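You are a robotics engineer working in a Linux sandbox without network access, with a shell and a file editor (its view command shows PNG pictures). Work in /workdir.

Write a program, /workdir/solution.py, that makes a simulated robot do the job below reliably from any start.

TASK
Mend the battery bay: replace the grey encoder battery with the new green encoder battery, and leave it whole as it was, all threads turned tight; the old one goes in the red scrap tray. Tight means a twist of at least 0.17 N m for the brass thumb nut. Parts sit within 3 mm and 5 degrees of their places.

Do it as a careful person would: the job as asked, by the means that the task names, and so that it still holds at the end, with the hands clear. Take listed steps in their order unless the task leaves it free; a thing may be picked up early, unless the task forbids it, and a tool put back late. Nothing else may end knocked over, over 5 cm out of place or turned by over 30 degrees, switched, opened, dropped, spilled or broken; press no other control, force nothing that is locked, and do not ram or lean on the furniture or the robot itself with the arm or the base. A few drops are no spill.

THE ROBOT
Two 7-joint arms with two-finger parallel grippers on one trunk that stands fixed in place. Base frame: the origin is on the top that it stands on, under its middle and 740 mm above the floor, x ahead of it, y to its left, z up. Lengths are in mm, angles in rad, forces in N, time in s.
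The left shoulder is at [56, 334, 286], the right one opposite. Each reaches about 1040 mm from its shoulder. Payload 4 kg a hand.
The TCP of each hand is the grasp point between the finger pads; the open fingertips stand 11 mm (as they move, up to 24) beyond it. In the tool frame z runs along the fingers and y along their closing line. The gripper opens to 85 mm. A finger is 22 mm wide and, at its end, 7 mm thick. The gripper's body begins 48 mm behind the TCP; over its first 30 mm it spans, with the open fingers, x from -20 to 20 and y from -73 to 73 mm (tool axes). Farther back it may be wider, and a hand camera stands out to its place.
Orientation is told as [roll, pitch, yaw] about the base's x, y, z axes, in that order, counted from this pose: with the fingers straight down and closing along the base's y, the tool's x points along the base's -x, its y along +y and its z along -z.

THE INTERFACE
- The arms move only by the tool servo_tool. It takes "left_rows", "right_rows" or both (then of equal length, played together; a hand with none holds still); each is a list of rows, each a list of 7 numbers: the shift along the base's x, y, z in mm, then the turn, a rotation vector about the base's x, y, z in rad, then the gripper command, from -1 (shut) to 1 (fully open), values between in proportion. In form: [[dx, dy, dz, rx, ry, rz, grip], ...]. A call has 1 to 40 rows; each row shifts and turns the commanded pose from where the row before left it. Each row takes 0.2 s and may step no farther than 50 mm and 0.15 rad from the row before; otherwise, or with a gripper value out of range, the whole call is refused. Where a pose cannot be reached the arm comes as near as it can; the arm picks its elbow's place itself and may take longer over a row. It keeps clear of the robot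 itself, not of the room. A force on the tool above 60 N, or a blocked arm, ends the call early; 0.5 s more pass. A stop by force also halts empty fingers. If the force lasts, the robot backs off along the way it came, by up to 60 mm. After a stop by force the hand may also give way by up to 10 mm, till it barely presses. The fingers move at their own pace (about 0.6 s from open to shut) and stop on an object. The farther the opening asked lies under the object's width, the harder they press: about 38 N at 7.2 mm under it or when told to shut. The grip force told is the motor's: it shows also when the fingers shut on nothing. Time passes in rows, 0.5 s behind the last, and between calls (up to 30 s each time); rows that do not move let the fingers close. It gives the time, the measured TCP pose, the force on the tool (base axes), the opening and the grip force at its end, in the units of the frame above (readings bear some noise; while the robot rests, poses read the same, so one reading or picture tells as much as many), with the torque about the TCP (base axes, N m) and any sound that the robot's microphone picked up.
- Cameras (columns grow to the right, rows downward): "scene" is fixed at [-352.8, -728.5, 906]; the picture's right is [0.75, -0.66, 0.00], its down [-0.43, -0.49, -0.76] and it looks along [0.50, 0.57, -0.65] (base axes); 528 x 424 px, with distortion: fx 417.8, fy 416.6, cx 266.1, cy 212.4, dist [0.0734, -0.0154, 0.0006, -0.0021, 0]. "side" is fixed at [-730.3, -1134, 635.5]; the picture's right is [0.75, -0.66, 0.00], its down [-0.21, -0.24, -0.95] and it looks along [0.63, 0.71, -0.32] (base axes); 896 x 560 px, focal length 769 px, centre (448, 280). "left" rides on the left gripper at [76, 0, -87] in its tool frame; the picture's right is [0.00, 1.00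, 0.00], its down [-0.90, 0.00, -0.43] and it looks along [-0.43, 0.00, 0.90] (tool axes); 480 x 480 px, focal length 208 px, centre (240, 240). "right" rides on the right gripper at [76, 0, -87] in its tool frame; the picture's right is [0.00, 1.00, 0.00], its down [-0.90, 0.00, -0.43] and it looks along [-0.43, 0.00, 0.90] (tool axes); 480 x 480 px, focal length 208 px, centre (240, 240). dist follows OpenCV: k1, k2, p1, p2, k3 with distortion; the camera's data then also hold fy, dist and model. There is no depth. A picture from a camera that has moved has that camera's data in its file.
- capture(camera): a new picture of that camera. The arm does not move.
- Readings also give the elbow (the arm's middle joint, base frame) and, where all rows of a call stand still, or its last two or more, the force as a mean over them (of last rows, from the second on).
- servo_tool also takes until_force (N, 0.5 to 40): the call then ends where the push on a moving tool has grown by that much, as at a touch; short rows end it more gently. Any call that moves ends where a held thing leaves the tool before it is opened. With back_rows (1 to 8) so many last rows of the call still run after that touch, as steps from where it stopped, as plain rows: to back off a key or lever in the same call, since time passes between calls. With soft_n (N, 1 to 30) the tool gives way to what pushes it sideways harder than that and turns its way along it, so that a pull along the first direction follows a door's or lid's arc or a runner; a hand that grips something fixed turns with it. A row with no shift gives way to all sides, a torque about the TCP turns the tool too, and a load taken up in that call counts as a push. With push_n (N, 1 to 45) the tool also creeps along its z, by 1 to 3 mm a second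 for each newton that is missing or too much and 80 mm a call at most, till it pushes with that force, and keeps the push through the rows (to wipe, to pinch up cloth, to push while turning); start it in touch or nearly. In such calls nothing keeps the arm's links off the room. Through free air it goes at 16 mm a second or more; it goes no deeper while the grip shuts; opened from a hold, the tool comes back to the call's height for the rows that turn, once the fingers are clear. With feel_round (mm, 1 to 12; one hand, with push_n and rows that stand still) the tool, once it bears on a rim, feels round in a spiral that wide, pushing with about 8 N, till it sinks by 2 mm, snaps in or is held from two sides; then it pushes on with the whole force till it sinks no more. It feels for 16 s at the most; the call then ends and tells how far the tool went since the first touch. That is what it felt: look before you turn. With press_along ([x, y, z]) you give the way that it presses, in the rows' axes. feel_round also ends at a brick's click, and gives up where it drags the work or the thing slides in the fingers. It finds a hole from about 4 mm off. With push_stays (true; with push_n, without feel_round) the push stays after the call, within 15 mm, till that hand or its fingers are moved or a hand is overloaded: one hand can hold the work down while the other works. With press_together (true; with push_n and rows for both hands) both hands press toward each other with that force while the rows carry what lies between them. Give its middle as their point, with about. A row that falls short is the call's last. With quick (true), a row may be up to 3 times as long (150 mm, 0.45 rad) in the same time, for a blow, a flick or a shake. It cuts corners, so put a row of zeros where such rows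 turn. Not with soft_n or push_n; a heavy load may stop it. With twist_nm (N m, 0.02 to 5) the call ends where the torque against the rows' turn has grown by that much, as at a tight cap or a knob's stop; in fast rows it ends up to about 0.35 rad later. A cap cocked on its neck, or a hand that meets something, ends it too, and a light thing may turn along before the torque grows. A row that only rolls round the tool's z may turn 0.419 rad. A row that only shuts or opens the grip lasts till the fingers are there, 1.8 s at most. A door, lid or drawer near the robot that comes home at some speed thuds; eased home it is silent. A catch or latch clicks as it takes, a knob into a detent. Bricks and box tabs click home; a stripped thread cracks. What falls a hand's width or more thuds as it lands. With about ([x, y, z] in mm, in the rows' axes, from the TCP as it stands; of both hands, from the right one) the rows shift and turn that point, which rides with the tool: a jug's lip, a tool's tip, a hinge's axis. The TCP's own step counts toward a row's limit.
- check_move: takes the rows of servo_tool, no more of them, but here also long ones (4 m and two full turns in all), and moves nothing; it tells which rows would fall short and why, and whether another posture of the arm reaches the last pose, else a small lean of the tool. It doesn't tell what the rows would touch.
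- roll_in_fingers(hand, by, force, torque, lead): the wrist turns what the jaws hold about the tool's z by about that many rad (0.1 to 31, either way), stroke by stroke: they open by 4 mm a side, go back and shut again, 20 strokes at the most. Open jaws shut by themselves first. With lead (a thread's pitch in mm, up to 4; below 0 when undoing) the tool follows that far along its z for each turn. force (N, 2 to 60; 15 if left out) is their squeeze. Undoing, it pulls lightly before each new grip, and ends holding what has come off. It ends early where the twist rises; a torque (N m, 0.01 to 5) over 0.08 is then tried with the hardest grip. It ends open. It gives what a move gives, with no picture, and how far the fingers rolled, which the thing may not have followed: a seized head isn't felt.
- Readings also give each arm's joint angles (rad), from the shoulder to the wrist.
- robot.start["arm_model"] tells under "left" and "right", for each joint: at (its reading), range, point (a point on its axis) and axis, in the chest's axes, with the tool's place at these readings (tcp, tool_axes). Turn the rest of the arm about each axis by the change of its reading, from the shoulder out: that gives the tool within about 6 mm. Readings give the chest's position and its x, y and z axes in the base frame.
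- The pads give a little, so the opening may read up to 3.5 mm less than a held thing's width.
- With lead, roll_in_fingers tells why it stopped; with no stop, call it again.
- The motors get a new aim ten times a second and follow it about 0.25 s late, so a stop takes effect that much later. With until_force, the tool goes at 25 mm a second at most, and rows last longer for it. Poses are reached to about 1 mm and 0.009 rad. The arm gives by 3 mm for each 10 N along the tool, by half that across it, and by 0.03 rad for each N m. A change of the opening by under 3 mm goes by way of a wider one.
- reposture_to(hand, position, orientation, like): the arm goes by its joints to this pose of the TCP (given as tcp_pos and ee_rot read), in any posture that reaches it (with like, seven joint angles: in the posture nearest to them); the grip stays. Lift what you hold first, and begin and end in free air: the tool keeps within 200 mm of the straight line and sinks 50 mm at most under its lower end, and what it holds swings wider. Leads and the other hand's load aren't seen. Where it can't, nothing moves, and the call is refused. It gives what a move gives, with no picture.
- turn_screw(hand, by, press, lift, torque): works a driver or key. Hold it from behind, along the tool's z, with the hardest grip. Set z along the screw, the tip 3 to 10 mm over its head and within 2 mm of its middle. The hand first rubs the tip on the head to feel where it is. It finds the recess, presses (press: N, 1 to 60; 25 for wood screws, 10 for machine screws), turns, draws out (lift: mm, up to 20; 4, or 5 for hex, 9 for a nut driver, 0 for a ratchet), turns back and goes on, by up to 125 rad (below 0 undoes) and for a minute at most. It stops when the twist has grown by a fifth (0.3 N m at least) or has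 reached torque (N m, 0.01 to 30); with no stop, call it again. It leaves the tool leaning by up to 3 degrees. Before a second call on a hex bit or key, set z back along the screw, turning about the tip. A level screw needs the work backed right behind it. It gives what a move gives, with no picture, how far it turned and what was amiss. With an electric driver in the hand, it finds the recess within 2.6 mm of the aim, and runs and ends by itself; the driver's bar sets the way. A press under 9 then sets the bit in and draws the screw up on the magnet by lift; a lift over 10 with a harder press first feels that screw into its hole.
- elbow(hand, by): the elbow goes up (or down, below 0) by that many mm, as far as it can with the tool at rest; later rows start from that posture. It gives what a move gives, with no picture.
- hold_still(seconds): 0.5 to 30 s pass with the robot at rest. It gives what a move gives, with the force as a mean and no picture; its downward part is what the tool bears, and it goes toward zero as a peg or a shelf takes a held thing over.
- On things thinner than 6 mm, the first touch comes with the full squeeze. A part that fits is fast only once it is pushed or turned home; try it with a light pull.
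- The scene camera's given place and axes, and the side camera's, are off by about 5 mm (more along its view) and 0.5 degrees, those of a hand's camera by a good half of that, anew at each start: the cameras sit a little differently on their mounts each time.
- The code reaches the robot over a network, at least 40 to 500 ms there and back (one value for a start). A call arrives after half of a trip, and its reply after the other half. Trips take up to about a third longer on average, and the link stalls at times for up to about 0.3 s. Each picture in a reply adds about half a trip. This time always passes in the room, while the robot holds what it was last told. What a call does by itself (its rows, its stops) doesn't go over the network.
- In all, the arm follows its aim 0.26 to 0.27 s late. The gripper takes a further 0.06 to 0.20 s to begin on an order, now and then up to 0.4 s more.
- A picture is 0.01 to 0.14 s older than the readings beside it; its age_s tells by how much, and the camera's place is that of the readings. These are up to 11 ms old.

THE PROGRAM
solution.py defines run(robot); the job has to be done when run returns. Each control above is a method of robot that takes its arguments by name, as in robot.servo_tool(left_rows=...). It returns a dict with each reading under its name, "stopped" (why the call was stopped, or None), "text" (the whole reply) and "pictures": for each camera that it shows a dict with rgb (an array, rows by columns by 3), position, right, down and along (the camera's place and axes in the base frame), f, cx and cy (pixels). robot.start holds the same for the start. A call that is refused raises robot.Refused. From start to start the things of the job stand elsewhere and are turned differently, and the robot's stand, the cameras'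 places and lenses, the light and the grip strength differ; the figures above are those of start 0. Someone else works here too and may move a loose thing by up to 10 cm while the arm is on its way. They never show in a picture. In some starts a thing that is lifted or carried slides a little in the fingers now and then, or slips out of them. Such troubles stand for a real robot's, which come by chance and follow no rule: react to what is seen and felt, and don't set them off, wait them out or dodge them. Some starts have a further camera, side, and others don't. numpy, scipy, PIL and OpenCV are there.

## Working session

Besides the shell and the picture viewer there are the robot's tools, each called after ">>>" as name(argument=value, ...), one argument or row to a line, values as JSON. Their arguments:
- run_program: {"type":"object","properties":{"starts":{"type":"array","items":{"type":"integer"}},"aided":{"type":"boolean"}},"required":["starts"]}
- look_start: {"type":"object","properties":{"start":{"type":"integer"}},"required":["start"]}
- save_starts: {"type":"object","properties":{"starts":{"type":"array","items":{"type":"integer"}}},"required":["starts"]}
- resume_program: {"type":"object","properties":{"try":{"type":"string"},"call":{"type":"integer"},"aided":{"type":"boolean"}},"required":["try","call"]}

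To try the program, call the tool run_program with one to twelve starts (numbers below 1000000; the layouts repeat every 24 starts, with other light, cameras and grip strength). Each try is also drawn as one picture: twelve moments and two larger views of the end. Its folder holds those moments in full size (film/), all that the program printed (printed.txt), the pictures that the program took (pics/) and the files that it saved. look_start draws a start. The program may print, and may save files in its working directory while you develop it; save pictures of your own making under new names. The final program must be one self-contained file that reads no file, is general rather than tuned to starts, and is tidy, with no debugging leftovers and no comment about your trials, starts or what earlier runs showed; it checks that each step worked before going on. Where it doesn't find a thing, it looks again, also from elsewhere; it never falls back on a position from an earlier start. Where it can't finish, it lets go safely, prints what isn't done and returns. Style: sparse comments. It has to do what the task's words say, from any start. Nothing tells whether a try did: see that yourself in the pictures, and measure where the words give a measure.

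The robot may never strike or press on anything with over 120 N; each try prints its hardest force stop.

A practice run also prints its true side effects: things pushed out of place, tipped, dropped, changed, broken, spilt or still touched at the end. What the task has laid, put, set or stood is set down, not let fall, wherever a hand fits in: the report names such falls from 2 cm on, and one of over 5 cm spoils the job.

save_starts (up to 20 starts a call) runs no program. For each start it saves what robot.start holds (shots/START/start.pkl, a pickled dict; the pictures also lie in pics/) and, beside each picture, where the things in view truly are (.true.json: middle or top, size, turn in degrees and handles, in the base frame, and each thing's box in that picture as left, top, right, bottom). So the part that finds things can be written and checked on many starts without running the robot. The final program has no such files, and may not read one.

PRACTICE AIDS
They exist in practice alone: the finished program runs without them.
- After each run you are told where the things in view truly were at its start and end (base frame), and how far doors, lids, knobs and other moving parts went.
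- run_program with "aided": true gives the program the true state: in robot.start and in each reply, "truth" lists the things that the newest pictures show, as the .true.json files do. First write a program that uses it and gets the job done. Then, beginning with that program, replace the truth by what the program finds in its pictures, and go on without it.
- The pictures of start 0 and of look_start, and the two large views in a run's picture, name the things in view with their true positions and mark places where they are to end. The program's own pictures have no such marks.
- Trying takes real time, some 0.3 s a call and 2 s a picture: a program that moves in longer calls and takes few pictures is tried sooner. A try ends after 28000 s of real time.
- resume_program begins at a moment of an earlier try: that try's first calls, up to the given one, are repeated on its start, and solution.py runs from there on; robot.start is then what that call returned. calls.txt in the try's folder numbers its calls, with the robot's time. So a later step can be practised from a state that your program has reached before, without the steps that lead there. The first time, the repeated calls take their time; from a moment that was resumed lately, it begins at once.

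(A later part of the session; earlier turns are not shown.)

```bash
cd /workdir; ls dev runs; cat dev/p1_geo.py
```

```text
dev:
dat.py
e1.py
e2.py
e3.py
e4.py
e5.py
e6.py
e7.py
e8.py
lib0.py
mont.py
mounts.pkl
p1_geo.py
p2_see.py
t1.py
t2.py
t3.py
t4.py
v0.py

runs:
003_start0
004_start0
005_start0
006_start0
007_start0
008_start0
009_start0
010_start0
011_start1
011_start12
011_start15
011_start17
011_start18
011_start2
011_start21
011_start4
011_start5
011_start7
"""Mend the battery bay: swap the encoder battery, refit the cover and tighten both thumb nuts.

Lengths are in mm and angles in degrees unless named otherwise; poses are 4 x 4 matrices.
"""
import itertools

import cv2
import numpy as np
from numpy.linalg import inv, norm
from scipy.ndimage import map_coordinates
from scipy.optimize import least_squares
from scipy.spatial.transform import Rotation

TIGHT_NM = 0.29
PITCH = 1.0
STUD_SPACING = 112.0
TRAVEL_Z = 152.0
GRIP_DEPTH = 19.0
DOWN = np.diag([-1.0, 1.0, -1.0, 1.0])


class Setback(Exception):
    """A step went wrong in a way that another try may mend."""


class Failure(Exception):
    """The job cannot be finished."""


# ---------------------------------------------------------------- geometry

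def frame(place=(0, 0, 0), yaw=0.0, pitch=0.0, roll=0.0):
    pose = np.eye(4)
    pose[:3, :3] = Rotation.from_euler("xyz", [roll, pitch, yaw], degrees=True).as_matrix()
    pose[:3, 3] = place
    return pose


def upright(place, yaw):
    return frame(place, yaw) @ DOWN


def shifted(pose, by):
    return frame(by) @ pose


def raised(pose, by):
    return shifted(pose, (0, 0, by))


def at_height(pose, z):
    return raised(pose, z - pose[2, 3])


def apply(pose, points):
    return np.asarray(points, float) @ pose[:3, :3].T + pose[:3, 3]


def wrap(angle):
    return (angle + 180) % 360 - 180


def heading(pose):
    return np.degrees(np.arctan2(-pose[0, 1], pose[1, 1]))


def lean(pose):
    return np.degrees(np.arccos(min(1.0, abs(pose[2, 2]))))


def turn_between(a, b):
    return Rotation.from_matrix(b[:3, :3] @ a[:3, :3].T).as_rotvec()


def distance(a, b):
    return norm(a[:3, 3] - b[:3, 3])


def angle(a, b):
    return np.degrees(norm(turn_between(a, b)))


def between(a, b):
    """Closely spaced poses on the straight way from a to b."""
    share = np.linspace(0, 1, 2 + int(max(distance(a, b) / 12, angle(a, b) / 8)))[:, None]
    poses = np.tile(np.eye(4), (len(share), 1, 1))
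    poses[:, :3, :3] = Rotation.from_rotvec(share * turn_between(a, b)).as_matrix() @ a[:3, :3]
    poses[:, :3, 3] = a[:3, 3] + share * (b[:3, 3] - a[:3, 3])
    return poses


def ring(radius, z, count=32):
    a = np.arange(count) * 2 * np.pi / count
    return np.c_[radius * np.cos(a), radius * np.sin(a), np.full(count, float(z))]


def rounded(length, width, radius, z):
    return np.vstack([ring(radius, z, 12) + [x * (length / 2 - radius), y * (width / 2 - radius), 0]
                      for x in (-1, 1) for y in (-1, 1)])


def rectangle_edges(length, width, z, spacing=3.0):
    """Rows of point and direction along a level rectangle."""
    xs = np.linspace(2 - length / 2, length / 2 - 2, int(length / spacing))
    ys = np.linspace(2 - width / 2, width / 2 - 2, int(width / spacing * 1.5))
    return np.array([[x, s * width / 2, z, 1, 0, 0] for s in (-1, 1) for x in xs]
                    + [[s * length / 2, y, z, 0, 1, 0] for s in (-1, 1) for y in ys])


def circle_edges(x, z, radius):
    unit = ring(1, 0, 24)
    return np.c_[unit * radius + [x, 0, z], -unit[:, 1], unit[:, 0], unit[:, 2]]


def box_gap(points, pose, half):
    q = abs((points - pose[:3, 3]) @ pose[:3, :3]) - half
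    return norm(np.maximum(q, 0), axis=-1) + np.minimum(q.max(-1), 0)


def rod_gap(points, a, b, radius):
    a, along = np.asarray(a, float), np.subtract(b, a)
    share = np.clip((points - a) @ along / (along @ along), 0, 1)
    return norm(points - a - share[..., None] * along, axis=-1) - radius


def fingertip(opening):
    """How far the fingertips stand beyond the TCP."""
    return np.sqrt(57.15 ** 2 - (opening / 2 - 5.3) ** 2) - 33.0


def hand_balls(opening):
    """The hand as rows of x, y, z and radius in the tool frame."""
    y, tip = opening / 2, fingertip(opening)
    finger = [(7.5, y + 3.5, tip - 3.5, 3.7), (0, y + 3.5, tip - 3.5, 3.7), (6, y + 5, tip - 13, 5),
              (5, y + 6, tip - 24, 6.5), (4, y + 10, tip - 39, 10), (5, y + 18, tip - 57, 15),
              (8, 52 + y / 4, y / 2.5 - 88, 12), (0, 20, -70, 22)]
    balls = [(a * x, b * y, z, r) for x, y, z, r in finger for a in (-1, 1) for b in (-1, 1)]
    balls += [(0, 0, z, 39) for z in range(-100, -280, -30)] + [(0, 0, -310, 56), (74, 0, -104, 23)]
    return np.array(balls + [(52, y, -150, 18) for y in (-32, 0, 32)])


# ---------------------------------------------------------------- the things

class Thing:
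    """A loose thing. Its origin is the middle of the block that the fingers take it by."""
    half = None
    colour = None
    outline = None

    def __init__(self, name):
        self.name = name
        self.pose = None
        self.seated = False

    def boxes(self):
        return [(np.eye(4), self.half)]

    def corners(self):
        """Points spread over the thing's outside."""
        return np.vstack([apply(pose, list(itertools.product(*[np.linspace(-h, h, 2 + int(h / 12)) for h in half])))
                          for pose, half in self.boxes()])

    def resting(self, pose, floor=0.0):
        return raised(pose, floor - apply(pose, self.corners())[:, 2].min())


class Nut(Thing):
    half = np.array([12.0, 12.0, 8.0])
    colour = "brass"
    outline = np.vstack([ring(12.9, -5), ring(12.9, 6.3), ring(11.3, 8)])

    def __init__(self, name, side):
        super().__init__(name)
        self.seat = frame((side * STUD_SPACING / 2, 0, 90))


class Battery(Thing):
    half = np.array([26.0, 15.0, 12.5])
    outline = np.vstack([rounded(52.4, 30.4, 4.5, -3.3), rounded(52.4, 30.4, 4.5, 8.3),
                         rounded(49.8, 27.8, 3.2, 11.3), rounded(43.8, 21.8, 0.2, 12.7)])

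    def __init__(self, name, colour):
        super().__init__(name)
        self.colour = colour
        self.seat = frame((0, 0, 62.5))


class Cover(Thing):
    half = np.array([17.0, 7.0, 7.0])
    seat = frame((0, 0, 89))
    edges = np.vstack([rectangle_edges(140, 46, -7, 4.0), circle_edges(-STUD_SPACING / 2, -7, 3.6),
                       circle_edges(STUD_SPACING / 2, -7, 3.6)])

    def boxes(self):
        return super().boxes() + [(frame((0, 0, -9.5)), np.array([70.0, 23.0, 2.5]))]


class Tray(Thing):
    half = np.array([60.0, 55.0, 12.5])
    colour = "red"
    floor = 4.0
    outline = np.vstack([rounded(121, 111, 10, -10.5), rounded(121, 111, 10, 11)])

    def boxes(self):
        walls = [(frame((s * 57.5, 0, 0)), np.array([2.5, 55, 12.5])) for s in (-1, 1)]
        walls += [(frame((0, s * 52.5, 0)), np.array([60, 2.5, 12.5])) for s in (-1, 1)]
        return walls


class Leaflet:
    """The leaning card behind the bay; its frame has x into the card and z up its slope."""
    slope = 21.0
    half = np.array([40.0, 230.0, 140.0])

    def __init__(self, x, y, yaw):
        self.foot = frame((x, 0, 0), yaw) @ frame((0, y, 0), pitch=self.slope)
        self.pose = self.foot @ frame((self.half[0], 0, self.half[2]))

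    def hides(self, eye, point):
        a, b = apply(inv(self.foot), [eye, point])
        if a[0] * b[0] >= 0:
            return False
        hit = a + (b - a) * a[0] / (a[0] - b[0])
        return abs(hit[1]) < self.half[1] - 15 and hit[2] < 2 * self.half[2]
```

```bash
cd /workdir; cat dev/p2_see.py
```

```text
# ---------------------------------------------------------------- seeing

HUES = {"brass": (46, 22, 0.2), "green": (130, 36, 0.13), "red": (2, 16, 0.3), "blue": (222, 22, 0.3)}
BEARINGS = ring(1, 0, 36)[:, :2]
OUTLINE_INSET_PX = 0.6


def extent(pixels):
    """How far a shape reaches toward each bearing in the picture."""
    return (pixels @ BEARINGS.T).max(0)


def sample(image, pixels):
    return map_coordinates(image, [pixels[..., 1], pixels[..., 0]], order=1)


class View:
    """A white-balanced picture with its camera; mount corrects the camera's given place and axes."""

    def __init__(self, picture, mount):
        self.focal, self.centre = picture["f"], np.array([picture["cx"], picture["cy"]])
        self.given_eye = np.array(picture["position"], float)
        self.given_axes = np.array([picture["right"], picture["down"], picture["along"]], float)
        self.remount(mount)
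        rgb = picture["rgb"].astype(np.float32)
        some = rgb[::4, ::4].reshape(-1, 3)
        low, high = np.percentile(some.min(1), [70, 94])
        white = np.maximum(np.median(some[(some.min(1) >= low) & (some.min(1) <= high)], 0), 1)
        self.rgb = np.minimum(rgb / white, 250 / white.max())
        self.grey = self.rgb.mean(2)
        fine = cv2.resize(cv2.GaussianBlur(self.rgb, (0, 0), 0.7), None, fx=2, fy=2)
        self.hsv = cv2.split(cv2.cvtColor(fine, cv2.COLOR_RGB2HSV))

    def remount(self, mount):
        self.eye = self.given_eye + mount[:3] @ self.given_axes
        self.axes = Rotation.from_rotvec(mount[3:], degrees=True).as_matrix() @ self.given_axes

    def project(self, points):
        q = (np.asarray(points) - self.eye) @ self.axes.T
        return q[..., :2] / np.maximum(q[..., 2:], 1) * self.focal + self.centre

    def level_point(self, pixel, z):
        ray = np.append((pixel - self.centre) / self.focal, 1) @ self.axes
        return self.eye + ray * (z - self.eye[2]) / min(ray[2], -1e-3)

    def mask(self, colour):
        """Where the colour is, at twice the picture's size, cut at half its local strength."""
        hue, saturation, value = self.hsv
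        if colour == "black":
            around = cv2.morphologyEx(value, cv2.MORPH_CLOSE, np.ones((71, 71), np.uint8))
            found = (value < 0.55 * around) & (saturation * value < 0.07)
        else:
            middle, spread, least = HUES[colour]
            chroma = saturation * value * (abs(wrap(hue - middle)) < spread)
            peak = cv2.dilate(chroma, np.ones((7, 7), np.uint8))
            found = (chroma > 0.45 * peak) & (saturation > least) & (chroma > 0.07)
        return cv2.morphologyEx(found.astype(np.uint8), cv2.MORPH_OPEN, np.ones((3, 3), np.uint8))

    def blobs(self, colour):
        mask = cv2.morphologyEx(self.mask(colour), cv2.MORPH_CLOSE, np.ones((5, 5), np.uint8))
        contours = cv2.findContours(mask, cv2.RETR_EXTERNAL, cv2.CHAIN_APPROX_NONE)[0]
        return [c[:, 0] / 2 - 0.25 for c in contours if cv2.contourArea(c) > 100]

    def slopes(self, blur):
        level = cv2.GaussianBlur(np.log(self.grey + 0.15), (0, 0), blur)
        return [cv2.Sobel(level, cv2.CV_32F, *order) * blur / 8 for order in ((1, 0), (0, 1))]

    def edge_pixels(self, edges, poses):
        """Pixels and normals of a model's edges, for one pose or a stack of them."""
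        turn = np.swapaxes(poses[..., :3, :3], -1, -2)
        points = edges[:, :3] @ turn + poses[..., None, :3, 3]
        pixels = self.project(points)
        along = self.project(points + edges[:, 3:] @ turn) - pixels
        return pixels, along[..., ::-1] * [1, -1] / (norm(along, axis=-1, keepdims=True) + 1e-9)


def blob_middle(blob):
    return (blob.min(0) + blob.max(0)) / 2


def outline_error(view, thing, pose, reach):
    return extent(view.project(apply(pose, thing.outline))) - OUTLINE_INSET_PX - reach


def slid(pose, x, y, yaw, z=0.0):
    """The pose shifted and turned about the vertical through it."""
    return frame(pose[:3, 3] + [x, y, z], yaw) @ shifted(pose, -pose[:3, 3])


def fit_outline(view, thing, blob, pose_of, spread):
    """Fit a thing's outline to a blob; gives the pose and the share of the outline that agrees."""
    reach = extent(blob)
    fit = least_squares(lambda x: np.r_[outline_error(view, thing, pose_of(*x), reach), x / spread],
                        np.zeros(len(spread)), loss="soft_l1")
    fit = least_squares(lambda x: np.r_[outline_error(view, thing, pose_of(*x), reach), x / spread],
                        fit.x, loss="cauchy", f_scale=0.6)
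    return pose_of(*fit.x), np.exp(-(fit.fun[:len(reach)] / 1.8) ** 2).mean()


def edge_scores(view, edges, poses, blur=1.5):
    pixels, normals = view.edge_pixels(edges, np.array(poses))
    gx, gy = (sample(g, pixels) for g in view.slopes(blur))
    across = abs(gx * normals[..., 0] + gy * normals[..., 1])
    along = abs(gx * normals[..., 1] - gy * normals[..., 0])
    return ((across - along) / (np.hypot(gx, gy) + 0.04)).mean(-1)


def fit_edges(view, edges, pose_of, spread, start=None):
    """Pull a model's edges onto the picture's; gives the pose and the share of them that agrees."""
    x = np.zeros(len(spread)) if start is None else np.array(start, float)
    gx, gy = view.slopes(0.8)
    for span in (4.0, 2.5, 2.5):
        pixels, normals = view.edge_pixels(edges, pose_of(*x))
        steps = np.arange(-span, span + 0.1, 0.25)
        probes = pixels[:, None] + steps[:, None] * normals[:, None]
        strength = abs(sample(gx, probes) * normals[:, :1] + sample(gy, probes) * normals[:, 1:])
        strength = cv2.GaussianBlur(strength, (7, 1), 1.5)
        offset = steps[strength.argmax(1)]
        clear = (strength.max(1) > 0.015) & (abs(offset) < span)
        found = pixels + offset[:, None] * normals

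        def error(x):
            miss = ((view.edge_pixels(edges, pose_of(*x))[0] - found) * normals).sum(1)
            return np.r_[miss[clear], x / spread]

        fit = least_squares(error, x, loss="cauchy", f_scale=0.5)
        x = fit.x
    return pose_of(*x), (abs(fit.fun[:-len(x)]) < 1.0).sum() / len(edges)


def level_guesses(place, span, step, yaws):
    shifts = np.arange(-span, span + 0.1, step)
    offsets = np.array([(x, y, 0) for x in shifts for y in shifts])
    poses = np.repeat([frame(place, yaw) for yaw in yaws], len(offsets), 0)
    poses[:, :3, 3] += np.tile(offsets, (len(yaws), 1))
    return poses


def sight_coloured(view, thing, allowed):
    """Every fair match of a coloured thing that stands on the table, as (agreement, pose)."""
    found = []
    for blob in view.blobs(thing.colour):
        place = view.level_point(blob_middle(blob), thing.half[2])
        if not allowed(place):
            continue
        guess = min((frame(place, yaw) for yaw in ([0] if isinstance(thing, Nut) else range(0, 180, 15))),
                    key=lambda pose: outline_error(view, thing, pose, extent(blob)).std())
        spread = [50, 50, 0.01 if isinstance(thing, Nut) else 90]
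        pose, agreement = fit_outline(view, thing, blob, lambda *x: slid(guess, *x), spread)
        if agreement > 0.4:
            found.append((agreement, pose))
    return found


def sight_cover(view, cover, allowed):
    found = []
    for blob in view.blobs("black"):
        place = view.level_point(blob_middle(blob), cover.resting(np.eye(4))[2, 3])
        size = np.ptp(blob, axis=0).max() * ((place - view.eye) @ view.axes[2]) / view.focal
        if not (allowed(place) and 20 < size < 60):
            continue
        guesses = level_guesses(place, 3, 1.5, range(0, 180, 3))
        guess = guesses[edge_scores(view, cover.edges, guesses).argmax()]
        pose, agreement = fit_edges(view, cover.edges, lambda *x: slid(guess, *x), [20, 20, 20])
        if agreement > 0.45:
            found.append((agreement, pose))
    return found


def label_sense(view, pose):
    """Positive where the label's lighter upper line lies toward the battery's y axis."""
    x, y = np.meshgrid(np.arange(-15, 15.1, 0.5), np.arange(-7.25, 7.3, 0.5))
    patch = sample(view.grey, view.project(apply(pose, np.dstack([x, y, np.full_like(x, Battery.half[2])]))))
    paper = np.median(patch[:, abs(x[0]) > 12], axis=1)[:, None]
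    ink = np.clip(0.96 - patch / np.maximum(paper, 1e-3), 0, 1) * (abs(x) < 11)
    return -(ink * np.sign(y)).sum() / (ink.sum() + 5)


def sight_bay(view, allowed):
    """The bay's frame from its two nuts: x along the studs, y away from the robot."""
    nut = Nut("nut", 1)
    places = []
    for blob in view.blobs("brass"):
        place = view.level_point(blob_middle(blob), nut.seat[2, 3])
        if allowed(place) and abs(outline_error(view, nut, frame(place), extent(blob))).mean() < 2:
            places.append(place * [1, 1, 0])
    blue = view.mask("blue").astype(np.float32)
    for a, b in itertools.permutations(places, 2):
        if a[1] > b[1] and abs(norm(a - b) - STUD_SPACING) < 9:
            bay = frame((a + b) / 2, np.degrees(np.arctan2(b[1] - a[1], b[0] - a[0])))
            if sample(blue, 2 * view.project(apply(bay, rectangle_edges(160, 100, 5)[:, :3]))).mean() > 0.3:
                return bay
    return None


def calibrate(views, bay, nuts):
    """Solve the camera's mount and the bay's frame together from several views of the seated nuts."""
    sightings = []
    for view in views:
        reaches = [extent(blob) for blob in view.blobs("brass")]
        for nut in nuts if reaches else []:
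            errors = [outline_error(view, nut, bay @ nut.seat, reach) for reach in reaches]
            best = np.argmin([abs(error).mean() for error in errors])
            if abs(errors[best]).mean() < 22 and abs(errors[best].mean()) < 2.5:
                sightings.append((view, nut, reaches[best]))
    if len(sightings) < 6:
        raise Setback("the thumb nuts were not seen well enough")

    def error(x):
        for view in views:
            view.remount(x[:6])
        pose = slid(bay, *x[6:9])
        misses = [outline_error(view, nut, pose @ nut.seat, reach) + x[9] for view, nut, reach in sightings]
        return np.r_[np.concatenate(misses), x[:3] / 10, x[3:6] * 2]

    fit = least_squares(error, np.zeros(10), loss="soft_l1")
    fit = least_squares(error, fit.x, loss="cauchy", f_scale=0.4)
    if np.median(abs(error(fit.x))) > 0.7:
        raise Setback("the views of the thumb nuts do not agree")
    return fit.x[:6], slid(bay, *fit.x[6:9])


def sight_leaflet(views):
    """Find the leaning plane on which the views show the same print."""
    prints = []
    for view in views:
        detail = cv2.GaussianBlur(view.grey, (0, 0), 1.2) - cv2.GaussianBlur(view.grey, (0, 0), 5)
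        detail[int(view.centre[1]) + 15:] = 0
        prints.append(np.tanh(detail / 0.06))
    ys = np.arange(-360, 361, 4.0)
    grid = np.dstack(np.meshgrid([0.0], ys, np.arange(10, 230, 5.0))).reshape(len(ys), 3, -1).swapaxes(1, 2)

    def match(x, yaw):
        points = apply(Leaflet(x, 0, yaw).foot, grid)
        seen = [sample(image, view.project(points)) for image, view in zip(prints, views)]
        return sum(a * b for a, b in itertools.combinations(seen, 2)).mean(1)

    x, yaw = max(itertools.product(range(140, 330, 4), range(-12, 13, 2)), key=lambda c: match(*c).sum())
    x, yaw = max(itertools.product(x + np.arange(-3, 4), yaw + np.arange(-2, 2.1, 0.5)), key=lambda c: match(*c).sum())
    columns = match(x, yaw)
    window = np.convolve(np.clip(columns, -0.05, 0.1), np.ones(101), "same")
    return Leaflet(x, ys[window > 0.98 * window.max()].mean(), yaw)
```

```bash
cd /workdir; cat dev/lib0.py; cat dev/t4.py; cat dev/dat.py; cat dev/mont.py
```

```text
ARM= {'left': {'at': [-0.77039, 0.09774, 0.05009, 1.97379, -0.00559, 1.07041, -2.31867], 'range': [[-3.05433, 3.05433], [-2.19911, 2.19911], [-3.05433, 3.05433], [0.03491, 2.53073], [-3.05433, 3.05433], [-2.04204, 2.04204], [-3.05433, 3.05433]], 'point': [[60.0, 330.0, -128.3], [56.3, 333.9, 0.0], [66.6, 352.7, 209.4], [85.9, 362.7, 418.8], [215.0, 492.4, 318.7], [278.3, 560.4, 267.9], [278.4, 560.3, 100.4]], 'axis': [[0.0, 0.0, -1.0], [-0.6964, 0.7177, 0.0], [0.07, 0.068, 0.9952], [-0.7313, 0.6821, 0.0049], [0.5967, 0.6432, -0.4799], [-0.7331, 0.6801, 0.0], [-0.0001, -0.0001, -1.0]], 'slides': [False, False, False, False, False, False, False], 'tcp': [278.4, 560.3, -41.7], 'tool_axes': [[-1.0, 0.0001, 0.0001], [0.0001, 1.0, -0.0001], [-0.0001, -0.0001, -1.0]]}, 'right': {'at': [-0.78941, 0.00663, 0.02705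, 1.58563, -0.00017, 1.54933, -2.3253], 'range': [[-3.05433, 3.05433], [-2.19911, 2.19911], [-3.05433, 3.05433], [0.03491, 2.53073], [-3.05433, 3.05433], [-2.04204, 2.04204], [-3.05433, 3.05433]], 'point': [[60.0, -330.0, -128.3], [56.2, -333.8, 0.0], [52.6, -339.3, 210.4], [58.3, -335.9, 420.8], [205.6, -483.4, 416.3], [278.3, -560.4, 414.0], [278.4, -560.3, 246.6]], 'axis': [[0.0, 0.0, 1.0], [0.7099, 0.7043, 0.0], [-0.0046, 0.0047, -1.0], [0.7287, 0.6849, -0.0002], [-0.6847, 0.7285, 0.0215], [0.7287, 0.6849, 0.0001], [0.0, -0.0001, 1.0]], 'slides': [False, False, False, False, False, False, False], 'tcp': [278.4, -560.3, 104.5], 'tool_axes': [[-1.0, 0.0, 0.0], [0.0, 1.0, 0.0001], [0.0, 0.0001, -1.0]]}}
import numpy as np, cv2, json
from scipy.spatial.transform import Rotation as Rot
R0=np.diag([-1.,1,-1])
def down(yaw): return Rot.from_euler('z',yaw,degrees=True).as_matrix()@R0
class B:
    def __init__(s,robot):
        s.r=robot; s.st=robot.start; s.g={h:min(1,s.st[h+'_grip_width']/42.5-1) for h in('left','right')}
    def pos(s,h): return np.array(s.st[h+'_tcp_pos'],float)
    def rot(s,h): return Rot.from_euler('xyz',s.st[h+'_ee_rot']).as_matrix()@R0
    def show(s,h,tag=''):
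        t=s.st
        print(tag,h,'t',t['time'],'p',t[h+'_tcp_pos'],'r',np.round(np.degrees(t[h+'_ee_rot']),1).tolist(),'q',np.round(t[h+'_joint angles'],2).tolist(),'F',t[h+'_ft_force'],'T',t[h+'_torque'],'w',t[h+'_grip_width'],t[h+'_gripper_force'],'stop',t['stopped'],s.extra())
    def extra(s):
        return [l for l in s.st['text'].split('\n') if not l.startswith(('left_','right_','chest','time','truth','left joints','right joints','stopped'))]
    def servo(s,h,rows,**k):
        s.st=s.r.servo_tool(**{h+'_rows':[[float(x) for x in r] for r in rows]},**k); s.g[h]=rows[-1][6]
        return s.st
    def rows(s,h,p=None,R=None,g=None,step=30,turn=None):
        d=np.zeros(3) if p is None else np.array(p,float)-s.pos(h)
        w=np.zeros(3) if R is None else Rot.from_matrix(R@s.rot(h).T).as_rotvec()
        if turn is not None: w=np.array([0,0,np.radians(turn)])
        n=int(max(1,np.ceil(np.linalg.norm(d)/step),np.ceil(np.linalg.norm(w)/0.14)))
        g=s.g[h] if g is None else g
        return [[*(d/n),*(w/n),g]]*n
    def move(s,h,p=None,R=None,g=None,step=30,turn=None,tag='',**k):
        rows=s.rows(h,p,R,g,step,turn)
        for i in range(0,len(rows),40):
            s.servo(h,rows[i:i+40],**k)
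            if s.st['stopped']: break
        s.show(h,tag)
    def check(s,h,p,R):
        d=np.array(p,float)-s.pos(h); w=Rot.from_matrix(R@s.rot(h).T).as_rotvec()
        r=s.r.check_move(**{h+'_rows':[[*map(float,d),*map(float,w),s.g[h]]]})
        print('check',h,p,r['text'][:600])
        return r
    def grip(s,h,w,tag=''):
        s.servo(h,[[0,0,0,0,0,0,max(-1,min(1,w/42.5-1))]]); s.show(h,tag)
    def cap(s,c):
        r=s.r.capture(camera=c); return r['pictures'][c]
    def fk(s,h,q):
        m=s.r.start['arm_model'][h] if 'arm_model' in s.r.start else ARM[h]
        R=np.eye(3); t=np.array([0,0,285.7]); P=[];A=[]
        for a,p,q0,qi in zip(m['axis'],m['point'],m['at'],q):
            a=np.array(a);p=np.array(p); P.append(R@p+t); A.append(R@a)
            Ri=Rot.from_rotvec(a/np.linalg.norm(a)*(qi-q0)).as_matrix(); t=t+R@(p-Ri@p); R=R@Ri
        return R@m['tcp']+t,R@np.array(m['tool_axes']).T,np.array(P),np.array(A)
    def ik(s,h,p,R,q3=0):
        sg=1 if h=='left' else -1
        w=np.array(p)-310*R[:,2]
        az=np.arctan2(w[1]-330*sg,w[0]-60); yaw=np.arctan2(-R[1,0],-R[0,0])
        q=np.array([-sg*az,0.3,q3,1.8,0,1.04,(sg*(az-yaw))%(2*np.pi)-np.pi])
        for i in range(60):
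            t,Rt,P,A=s.fk(h,q)
            e=np.r_[(p-t)/300,Rot.from_matrix(R@Rt.T).as_rotvec()]
            if np.linalg.norm(e)<1e-4: break
            J=np.vstack([np.cross(A,t-P).T/300,A.T]); J[:,2]=0
            d=J.T@np.linalg.solve(J@J.T+1e-3*np.eye(6),e); q+=d*min(1,0.4/abs(d).max())
        return q
    def go(s,h,p,R,tag='go'):
        p=np.array(p,float); q=s.ik(h,p,R)
        try:
            s.st=s.r.reposture_to(hand=h,position=p.tolist(),orientation=Rot.from_matrix(R@R0).as_euler('xyz').tolist(),like=q.tolist())
        except s.r.Refused as e:
            print('REFUSED',p,q.round(2),e); return False
        s.show(h,tag+' like %s'%q.round(2).tolist()); return True
    def truth(s,*names):
        for t in s.st.get('truth',[]):
            if any(n in t['name'] for n in names): print('   TRUE',t['name'],t.get('centre'),t.get('yaw'),t.get('tilt'))
    def look(s,c,*names):
        r=s.r.capture(camera=c); tr=r.get('truth',[])
        if isinstance(tr,dict): tr=tr.get('things',[])
        for t in tr:
            if any(n in t['name'] for n in names): print('   TRUE',t['name'],t.get('centre'),t.get('yaw'),t.get('tilt'))
        return r['pictures'][c]
    def roll(s,h,**k):
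        s.st=s.r.roll_in_fingers(hand=h,**k); s.show(h,'roll %s'%k)
    def brief(s,h,tag=''):
        t=s.st
        print(tag,'t',t['time'],'p',t[h+'_tcp_pos'],'yaw',round(np.degrees(t[h+'_ee_rot'][2]),1),'q3',t[h+'_joint angles'][2],'F',t[h+'_ft_force'],'T',t[h+'_torque'],'w',t[h+'_grip_width'],t[h+'_gripper_force'],(t['stopped'] or '')[:70],s.extra() or '')
    def tr(s,name,near=None):
        r=s.r.capture(camera='side' if near is None else near)
        print('    TRUE',[(t['centre'],t['yaw'],t['tilt']) for t in r['truth'] if name in t['name'] and 'centre' in t])
    def settle(s,h,p,R,n=4,tol=0.3,verbose=False):
        for i in range(n):
            if np.linalg.norm(np.array(p)-s.pos(h))<tol: break
            s.servo(h,s.rows(h,p,R,step=15))
            if verbose: print('     settle',np.round(s.pos(h)-p,1),np.round(np.degrees(s.st[h+'_ee_rot']),2))
G=lambda w:w/42.5-1
from dat import *
import time
exec(open('p1_geo.py').read()+open('p2_see.py').read())
nuts=[Nut('a',1),Nut('b',-1)]
for s in S:
    D=load(s); T={t['name']:t for d in D.values() for t in d['truth']}
    V={t:View(d['pic'],np.zeros(6)) for t,d in D.items()}
    ok=lambda p:-70<p[0]<330 and abs(p[1])<400
    bays=[sight_bay(V[t],ok) for t in('s1','s2')]
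    m,bay=calibrate([V[t] for t in('s2','c180','c90','c0')],bays[1],nuts)
    for v in V.values(): v.remount(m)
    t0=time.time()
    out=[]
    for sl in (18,20,22,24):
        Leaflet.slope=sl; L=sight_leaflet([V[t] for t in('s1','s2','c180')]); t=T['battery leaflet']
        out.append((np.r_[L.foot[:2,3]-t['centre'][:2],heading(L.foot)-t['yaw']-90]).round().tolist())
    print(s,[b is not None for b in bays],bay[:2,3].round(1),round(heading(bay),2),'leaf',out,round((time.time()-t0)/4,1))
    g=T['green encoder battery']; o=[]
    for tag,v in V.items():
        for a,p in sight_coloured(v,Battery('g','green'),lambda p:ok(p) and not L.hides(v.eye,p)):
            dy=wrap(heading(p)-g['yaw']); ls=label_sense(v,p)*(1 if abs(dy)<90 else -1)
            o.append(f"{tag}:{a:.2f},{norm(p[:2,3]-g['centre'][:2]):.1f},{wrap(2*dy)/2:.0f},L{ls:.2f}")
    print('    ',*o)
import pickle,glob,numpy as np,cv2
S=[1,2,4,5,7,12,15,17,18,21]
def load(s): return {d['tag']:d for d in pickle.load(open(f'/workdir/runs/011_start{s}/data.pkl','rb'))}
def grid(ims,cols,out='/tmp/m.png',sc=1):
    ims=[cv2.resize(a,None,fx=sc,fy=sc,interpolation=cv2.INTER_AREA if sc<1 else cv2.INTER_CUBIC) if sc!=1 else a for a in ims]
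    h=max(a.shape[0] for a in ims); w=max(a.shape[1] for a in ims)
    M=np.zeros((-(-len(ims)//cols)*h,cols*w,3),np.uint8)
    for i,a in enumerate(ims):
        if a.ndim==2: a=np.dstack([a]*3)
        M[i//cols*h:i//cols*h+a.shape[0],i%cols*w:i%cols*w+a.shape[1]]=a
    cv2.imwrite(out,M[:,:,::-1])
import sys,cv2,numpy as np
# mont.py out cols scale files...
out,cols,sc=sys.argv[1],int(sys.argv[2]),float(sys.argv[3])
ims=[]
for f in sys.argv[4:]:
    crop=None
    if '@' in f: f,c=f.split('@'); crop=list(map(int,c.split(',')))
    a=cv2.imread(f)
    if crop: a=a[crop[1]:crop[3],crop[0]:crop[2]]
    a=cv2.resize(a,None,fx=sc,fy=sc,interpolation=cv2.INTER_CUBIC if sc>1 else cv2.INTER_AREA)
    cv2.putText(a,f.split('/')[-1][:-4],(3,12),0,0.45,(0,255,255),1); ims.append(a)
h=max(a.shape[0] for a in ims); w=max(a.shape[1] for a in ims)
rows=-(-len(ims)//cols); M=np.zeros((rows*h,cols*w,3),np.uint8)
for i,a in enumerate(ims): M[i//cols*h:i//cols*h+a.shape[0],i%cols*w:i%cols*w+a.shape[1]]=a
cv2.imwrite(out,M)
```

```bash
cd /workdir; for f in e5 e6 e7 e8; do echo "=== $f"; cat dev/$f.py; done
```

```text
=== e5
G=lambda w:w/42.5-1
def undo(b,h,y):
    b.go(h,[115,y,150],down(90)); b.grip(h,36); b.cap(h)
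    b.move(h,[115,y,150],turn=-90); b.cap(h)
    b.move(h,[115,y,108],down(0),step=10)
    z=108;a=np.pi;n=16
    for i in range(15):
        b.servo(h,[[0,0,0,0,0,0,G(15 if i==0 else 19)]]+[[0,0,a/n/2/np.pi,0,0,a/n,G(15 if i==0 else 19)]]*n,twist_nm=0.6); b.brief(h,'turned %.2f'%((i+1)/2))
        z+=.5
        if i>=10:
            b.servo(h,[[0,0,1,0,0,0,b.g[h]]]*2+[[0,0,0,0,0,0,b.g[h]]]*2); b.brief(h,'  pull')
            if b.st[h+'_ft_force'][2]>-2: break
            b.servo(h,[[0,0,-2,0,0,0,b.g[h]]])
        b.servo(h,[[0,0,0,0,0,0,G(34)]]+[[0,0,0,0,0,-a/n,G(34)]]*n)
        if i<3: b.brief(h,'  back')
    b.move(h,b.pos(h)+[0,0,20],step=4,until_force=8); b.tr('thumb',h)
def put(b,h,x,y,z,yaw=90,w=45,name='thumb'):
    b.move(h,[x,y,150],down(yaw)); b.cap(h)
    b.move(h,[x,y,z+12],down(yaw))
    b.move(h,[x,y,z-8],down(yaw),step=2,until_force=3,tag='touch'); b.tr(name,h)
    b.grip(h,w); b.move(h,[x,y,z+40]); b.tr(name,h); b.move(h,[x,y,150]); b.cap(h)
def run(robot):
    b=B.__new__(B); b.r=robot; b.st=robot.hold_still(seconds=0.5); b.g={'left':G(19),'right':1}; h='left'
    b.show=b.brief
    b.move(h,[115,-56,150],down(90))
    b.st=robot.elbow(hand=h,by=200); b.show(h,'elbow'); print(b.st['left_joint angles'])
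    put(b,h,150,-130,26)
    for ra in (0.08,0.15,0.2,0.25):
        n=int(1.5/ra)
        b.servo(h,[[0,0,0,0,0,1.5/n,b.g[h]]]*n); b.show(h,'ra %s'%ra)
        b.servo(h,[[0,0,0,0,0,-1.5/n,b.g[h]]]*n); b.show(h,'   back')
    undo(b,h,56)
    b.move(h,[115,56,150],down(90))
    put(b,h,100,-130,26)
    b.go(h,[115,0,150],down(90)); b.grip(h,30); b.cap(h)
    b.move(h,[115,0,108],down(90),step=10); b.cap(h)
    b.grip(h,0); b.tr('cover',h)
    b.move(h,[115,0,130],down(90),step=4,until_force=10); b.tr('cover',h)
    b.move(h,[115,0,150],down(90)); b.cap('side')
    b.move(h,[140,-200,150],down(90))
    put(b,h,165,-195,31,yaw=180,w=35,name='cover')
    b.move(h,[115,0,150],down(180)); b.grip(h,85); b.cap(h); b.cap('side')
    b.go(h,[115,0,150],down(90)); b.cap(h); b.cap('side')
    b.move(h,[115,0,150],down(0)); b.cap(h); b.cap('side'); b.cap('scene')
    b.move(h,[115,0,150],down(90)); b.grip(h,44)
    b.move(h,[115,0,85],down(90),step=5,until_force=5); b.cap(h)
    b.grip(h,15); b.tr('grey',h)
    b.move(h,[115,0,110],down(90),step=3,until_force=25); b.tr('grey',h)
    b.move(h,[115,0,150],down(90)); b.cap(h)
=== e6
def run(robot):
    b=B.__new__(B); b.r=robot; b.st=robot.hold_still(seconds=0.5); b.g={'left':G(15),'right':1}; h='left'
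    b.show=b.brief
    for d in ([0.3,0,0],[0.3,0,0],[0,0,0],[-0.6,0,0],[0,1,0],[0,-1,0],[0,0,2],[0,0,-2],[0,0,-5],[0,0,5],[0,0,-10],[0,0,10],[0,0,-30],[0,0,30]):
        p=b.pos(h); b.servo(h,[[*d,0,0,0,b.g[h]]]); print(d,np.round(b.pos(h)-p-d,1))
    for off in ([0,0],[1.2,0],[0,1.2],[2.2,0],[0,-2.2]):
        P=np.array([115+off[0],0.1+off[1],93.])
        b.settle(h,P,down(90),verbose=off==[0,0])
        b.servo(h,[[0,0,-1,0,0,0,b.g[h]]]*11,until_force=3); b.show(h,'off %s'%off)
        for i in range(6):
            b.servo(h,[[0,0,-1.5,0,0,0,b.g[h]]]+[[0,0,0,0,0,0,b.g[h]]]*2)
            if off==[0,0] or i==5 or b.extra(): b.show(h,'   push')
        b.move(h,[*b.pos(h)[:2],108],step=3,tag='   pull')
    b.settle(h,[115,0.1,93],down(90))
    b.servo(h,[[0,0,-1,0,0,0,b.g[h]]]*11,until_force=3)
    b.servo(h,[[0,0,0,0,0,0,b.g[h]]]*8,push_n=25); b.show(h,'push_n')
    b.grip(h,44); b.tr('grey',h); b.move(h,[115,0,150]); b.cap(h)
    b.move(h,[166,-196,150],down(180),g=G(32)); b.move(h,[166,-196,70],down(180)); b.cap(h)
    b.settle(h,[166,-196.4,31],down(180)); b.grip(h,0); b.tr('cover',h)
    b.move(h,[166,-196,150]); b.move(h,[130,-100,150],down(90));  b.move(h,[115,0,150],down(90)); b.cap(h)
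    for off in ([0,0],[1.2,0],[0,1.2],[0,-1.2],[2.2,0],[0,-2.2],[0,3.2]):
        P=np.array([115+off[0],off[1],128.])
        b.settle(h,P,down(90))
        b.servo(h,[[0,0,-1.5,0,0,0,b.g[h]]]*17,until_force=4); b.show(h,'cover off %s'%off)
        if off==[0,3.2]:
            b.servo(h,[[0,0,0,0,0,0,b.g[h]]]*3,push_n=8,feel_round=4); b.show(h,'feel'); b.tr('cover',h)
        b.servo(h,b.rows(h,[*b.pos(h)[:2],128],step=5))
    b.settle(h,[115,0,128],down(90)); b.cap(h)
    b.servo(h,[[0,0,-1.5,0,0,0,b.g[h]]]*17,until_force=4); b.show(h,'cover')
    b.grip(h,32); b.move(h,[115,0,150]); b.tr('cover',h)
    b.move(h,[100,-130,150],down(90),g=G(40)); b.move(h,[100,-130,60],down(90)); b.cap(h)
    b.settle(h,[100,-130.3,27],down(90)); b.grip(h,19); b.tr('thumb',h)
    b.move(h,[100,-130,150]); b.move(h,[115,56,150],down(90)); b.cap(h)
    for off in ([0,0],[1,0],[0,1],[0,-1],[2,0],[0,-2],[3,0]):
        P=np.array([115+off[0],56+off[1],126.])
        b.settle(h,P,down(90))
        b.servo(h,[[0,0,-1,0,0,0,b.g[h]]]*16,until_force=3); b.show(h,'nut off %s'%off)
        b.servo(h,b.rows(h,[*b.pos(h)[:2],126],step=5))
    b.tr('thumb',h)
=== e7
def tz(b,h):
    b.st=b.r.hold_still(seconds=1.0); return b.st[h+'_torque'][2]
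def run(robot):
    b=B.__new__(B); b.r=robot; b.st=robot.hold_still(seconds=0.5); b.g={'left':G(19),'right':1}; h='left'
    b.show=b.brief
    Z=lambda:[0,0,0,0,0,0,b.g[h]]
    print('noise',[tz(b,h) for i in range(6)])
    b.move(h,[115,56,128],turn=90)
    for off in ([2,0],[0,-2.5],[1.2,1.2]):
        b.settle(h,[115+off[0],56+off[1],125],down(180),n=2)
        b.servo(h,[[0,0,-1,0,0,0,b.g[h]]]*16,until_force=3); b.show(h,'nut off %s'%off)
        b.servo(h,[Z()]*3,push_n=6,feel_round=4); b.show(h,'feel'); b.tr('thumb',h)
        if off[0]!=1.2: b.servo(h,b.rows(h,[*b.pos(h)[:2],128],step=4))
    a=np.pi;n=16
    for i in range(16):
        t0=b.st['time']
        b.servo(h,[[0,0,0,0,0,-a/n,G(19)]]*n,twist_nm=0.12,**({'push_n':4} if i<3 else {})); b.brief(h,'turned %.2f'%((i+1)/2))
        if i<3:
            b.tr('thumb',h)
        if b.st['stopped']: print(b.st['stopped']); break
        b.servo(h,[[0,0,0,0,0,0,G(34)]]+[[0,0,0,0,0,a/n,G(34)]]*n)
        b.servo(h,b.rows(h,[115,56,115-.5*(i+1)],down(180)))
        b.servo(h,[[0,0,0,0,0,0,G(19)]])
    b.tr('thumb',h)
    b.grip(h,34); b.move(h,[115,56,109],turn=180-np.degrees(b.st[h+'_ee_rot'][2])%360); b.grip(h,10)
    for i in range(40):
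        b.servo(h,[[0,0,0,0,0,-0.03,b.g[h]]]*(1 if i<20 else 3)+[Z()]*2); print(i,round(np.degrees(b.st[h+'_ee_rot'][2]),1),b.st[h+'_torque'][2],b.st[h+'_grip_width'],b.extra() or '',end=' | ')
        if b.extra(): break
    b.tr('thumb',h)
    b.grip(h,34); b.tr('thumb',h)
=== e8
import pickle
def run(robot):
    b=B(robot); h='left'; b.show=lambda *a:(b.brief(*a) if b.st['stopped'] or b.extra() else None)
    T={t['name']:t for t in robot.start['truth']}
    bx=T['battery cover']['centre'][0]; D=[]
    def cap(h,tag):
        r=robot.capture(camera=h); p=r['pictures'][h]
        for t in r['truth']: T[t['name']]=t
        D.append(dict(tag=tag,hand=h,pic=p,tcp=b.pos(h),R=b.rot(h),w=b.st[h+'_grip_width'],truth=r['truth']))
        if len(D)==1: print([k for k in r if k!='truth'])
    p=b.pos(h); b.move(h,[min(p[0]-30,260),p[1],400])
    if p[1]>400: b.go(h,[215,330,420],down(-90))
    b.go(h,[165,120,340],down(180)); cap(h,'s1')
    b.move(h,[150,-90,280],down(180)); cap(h,'s2')
    b.move(h,[bx,0,160],down(180)); cap(h,'c180')
    b.go(h,[bx,-30,150],down(90)); cap(h,'c90')
    b.move(h,[bx+10,0,150],down(0)); cap(h,'c0')
    b.move(h,[bx,56,128],down(0),g=G(45)); cap(h,'n0')
    b.move(h,[bx,-56,128],down(0)); cap(h,'n1')
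    b.move(h,[bx,-56,150],down(90),g=1)
    g=T['green encoder battery']['centre']
    b.move(h,[max(g[0],100),max(g[1]+50,-140),150],down(90)); cap(h,'g')
    print(T['green encoder battery']['centre'],g,T.get('battery leaflet',{}).get('centre'),T.get('battery leaflet',{}).get('yaw'))
    pickle.dump(D,open('data.pkl','wb'))
```

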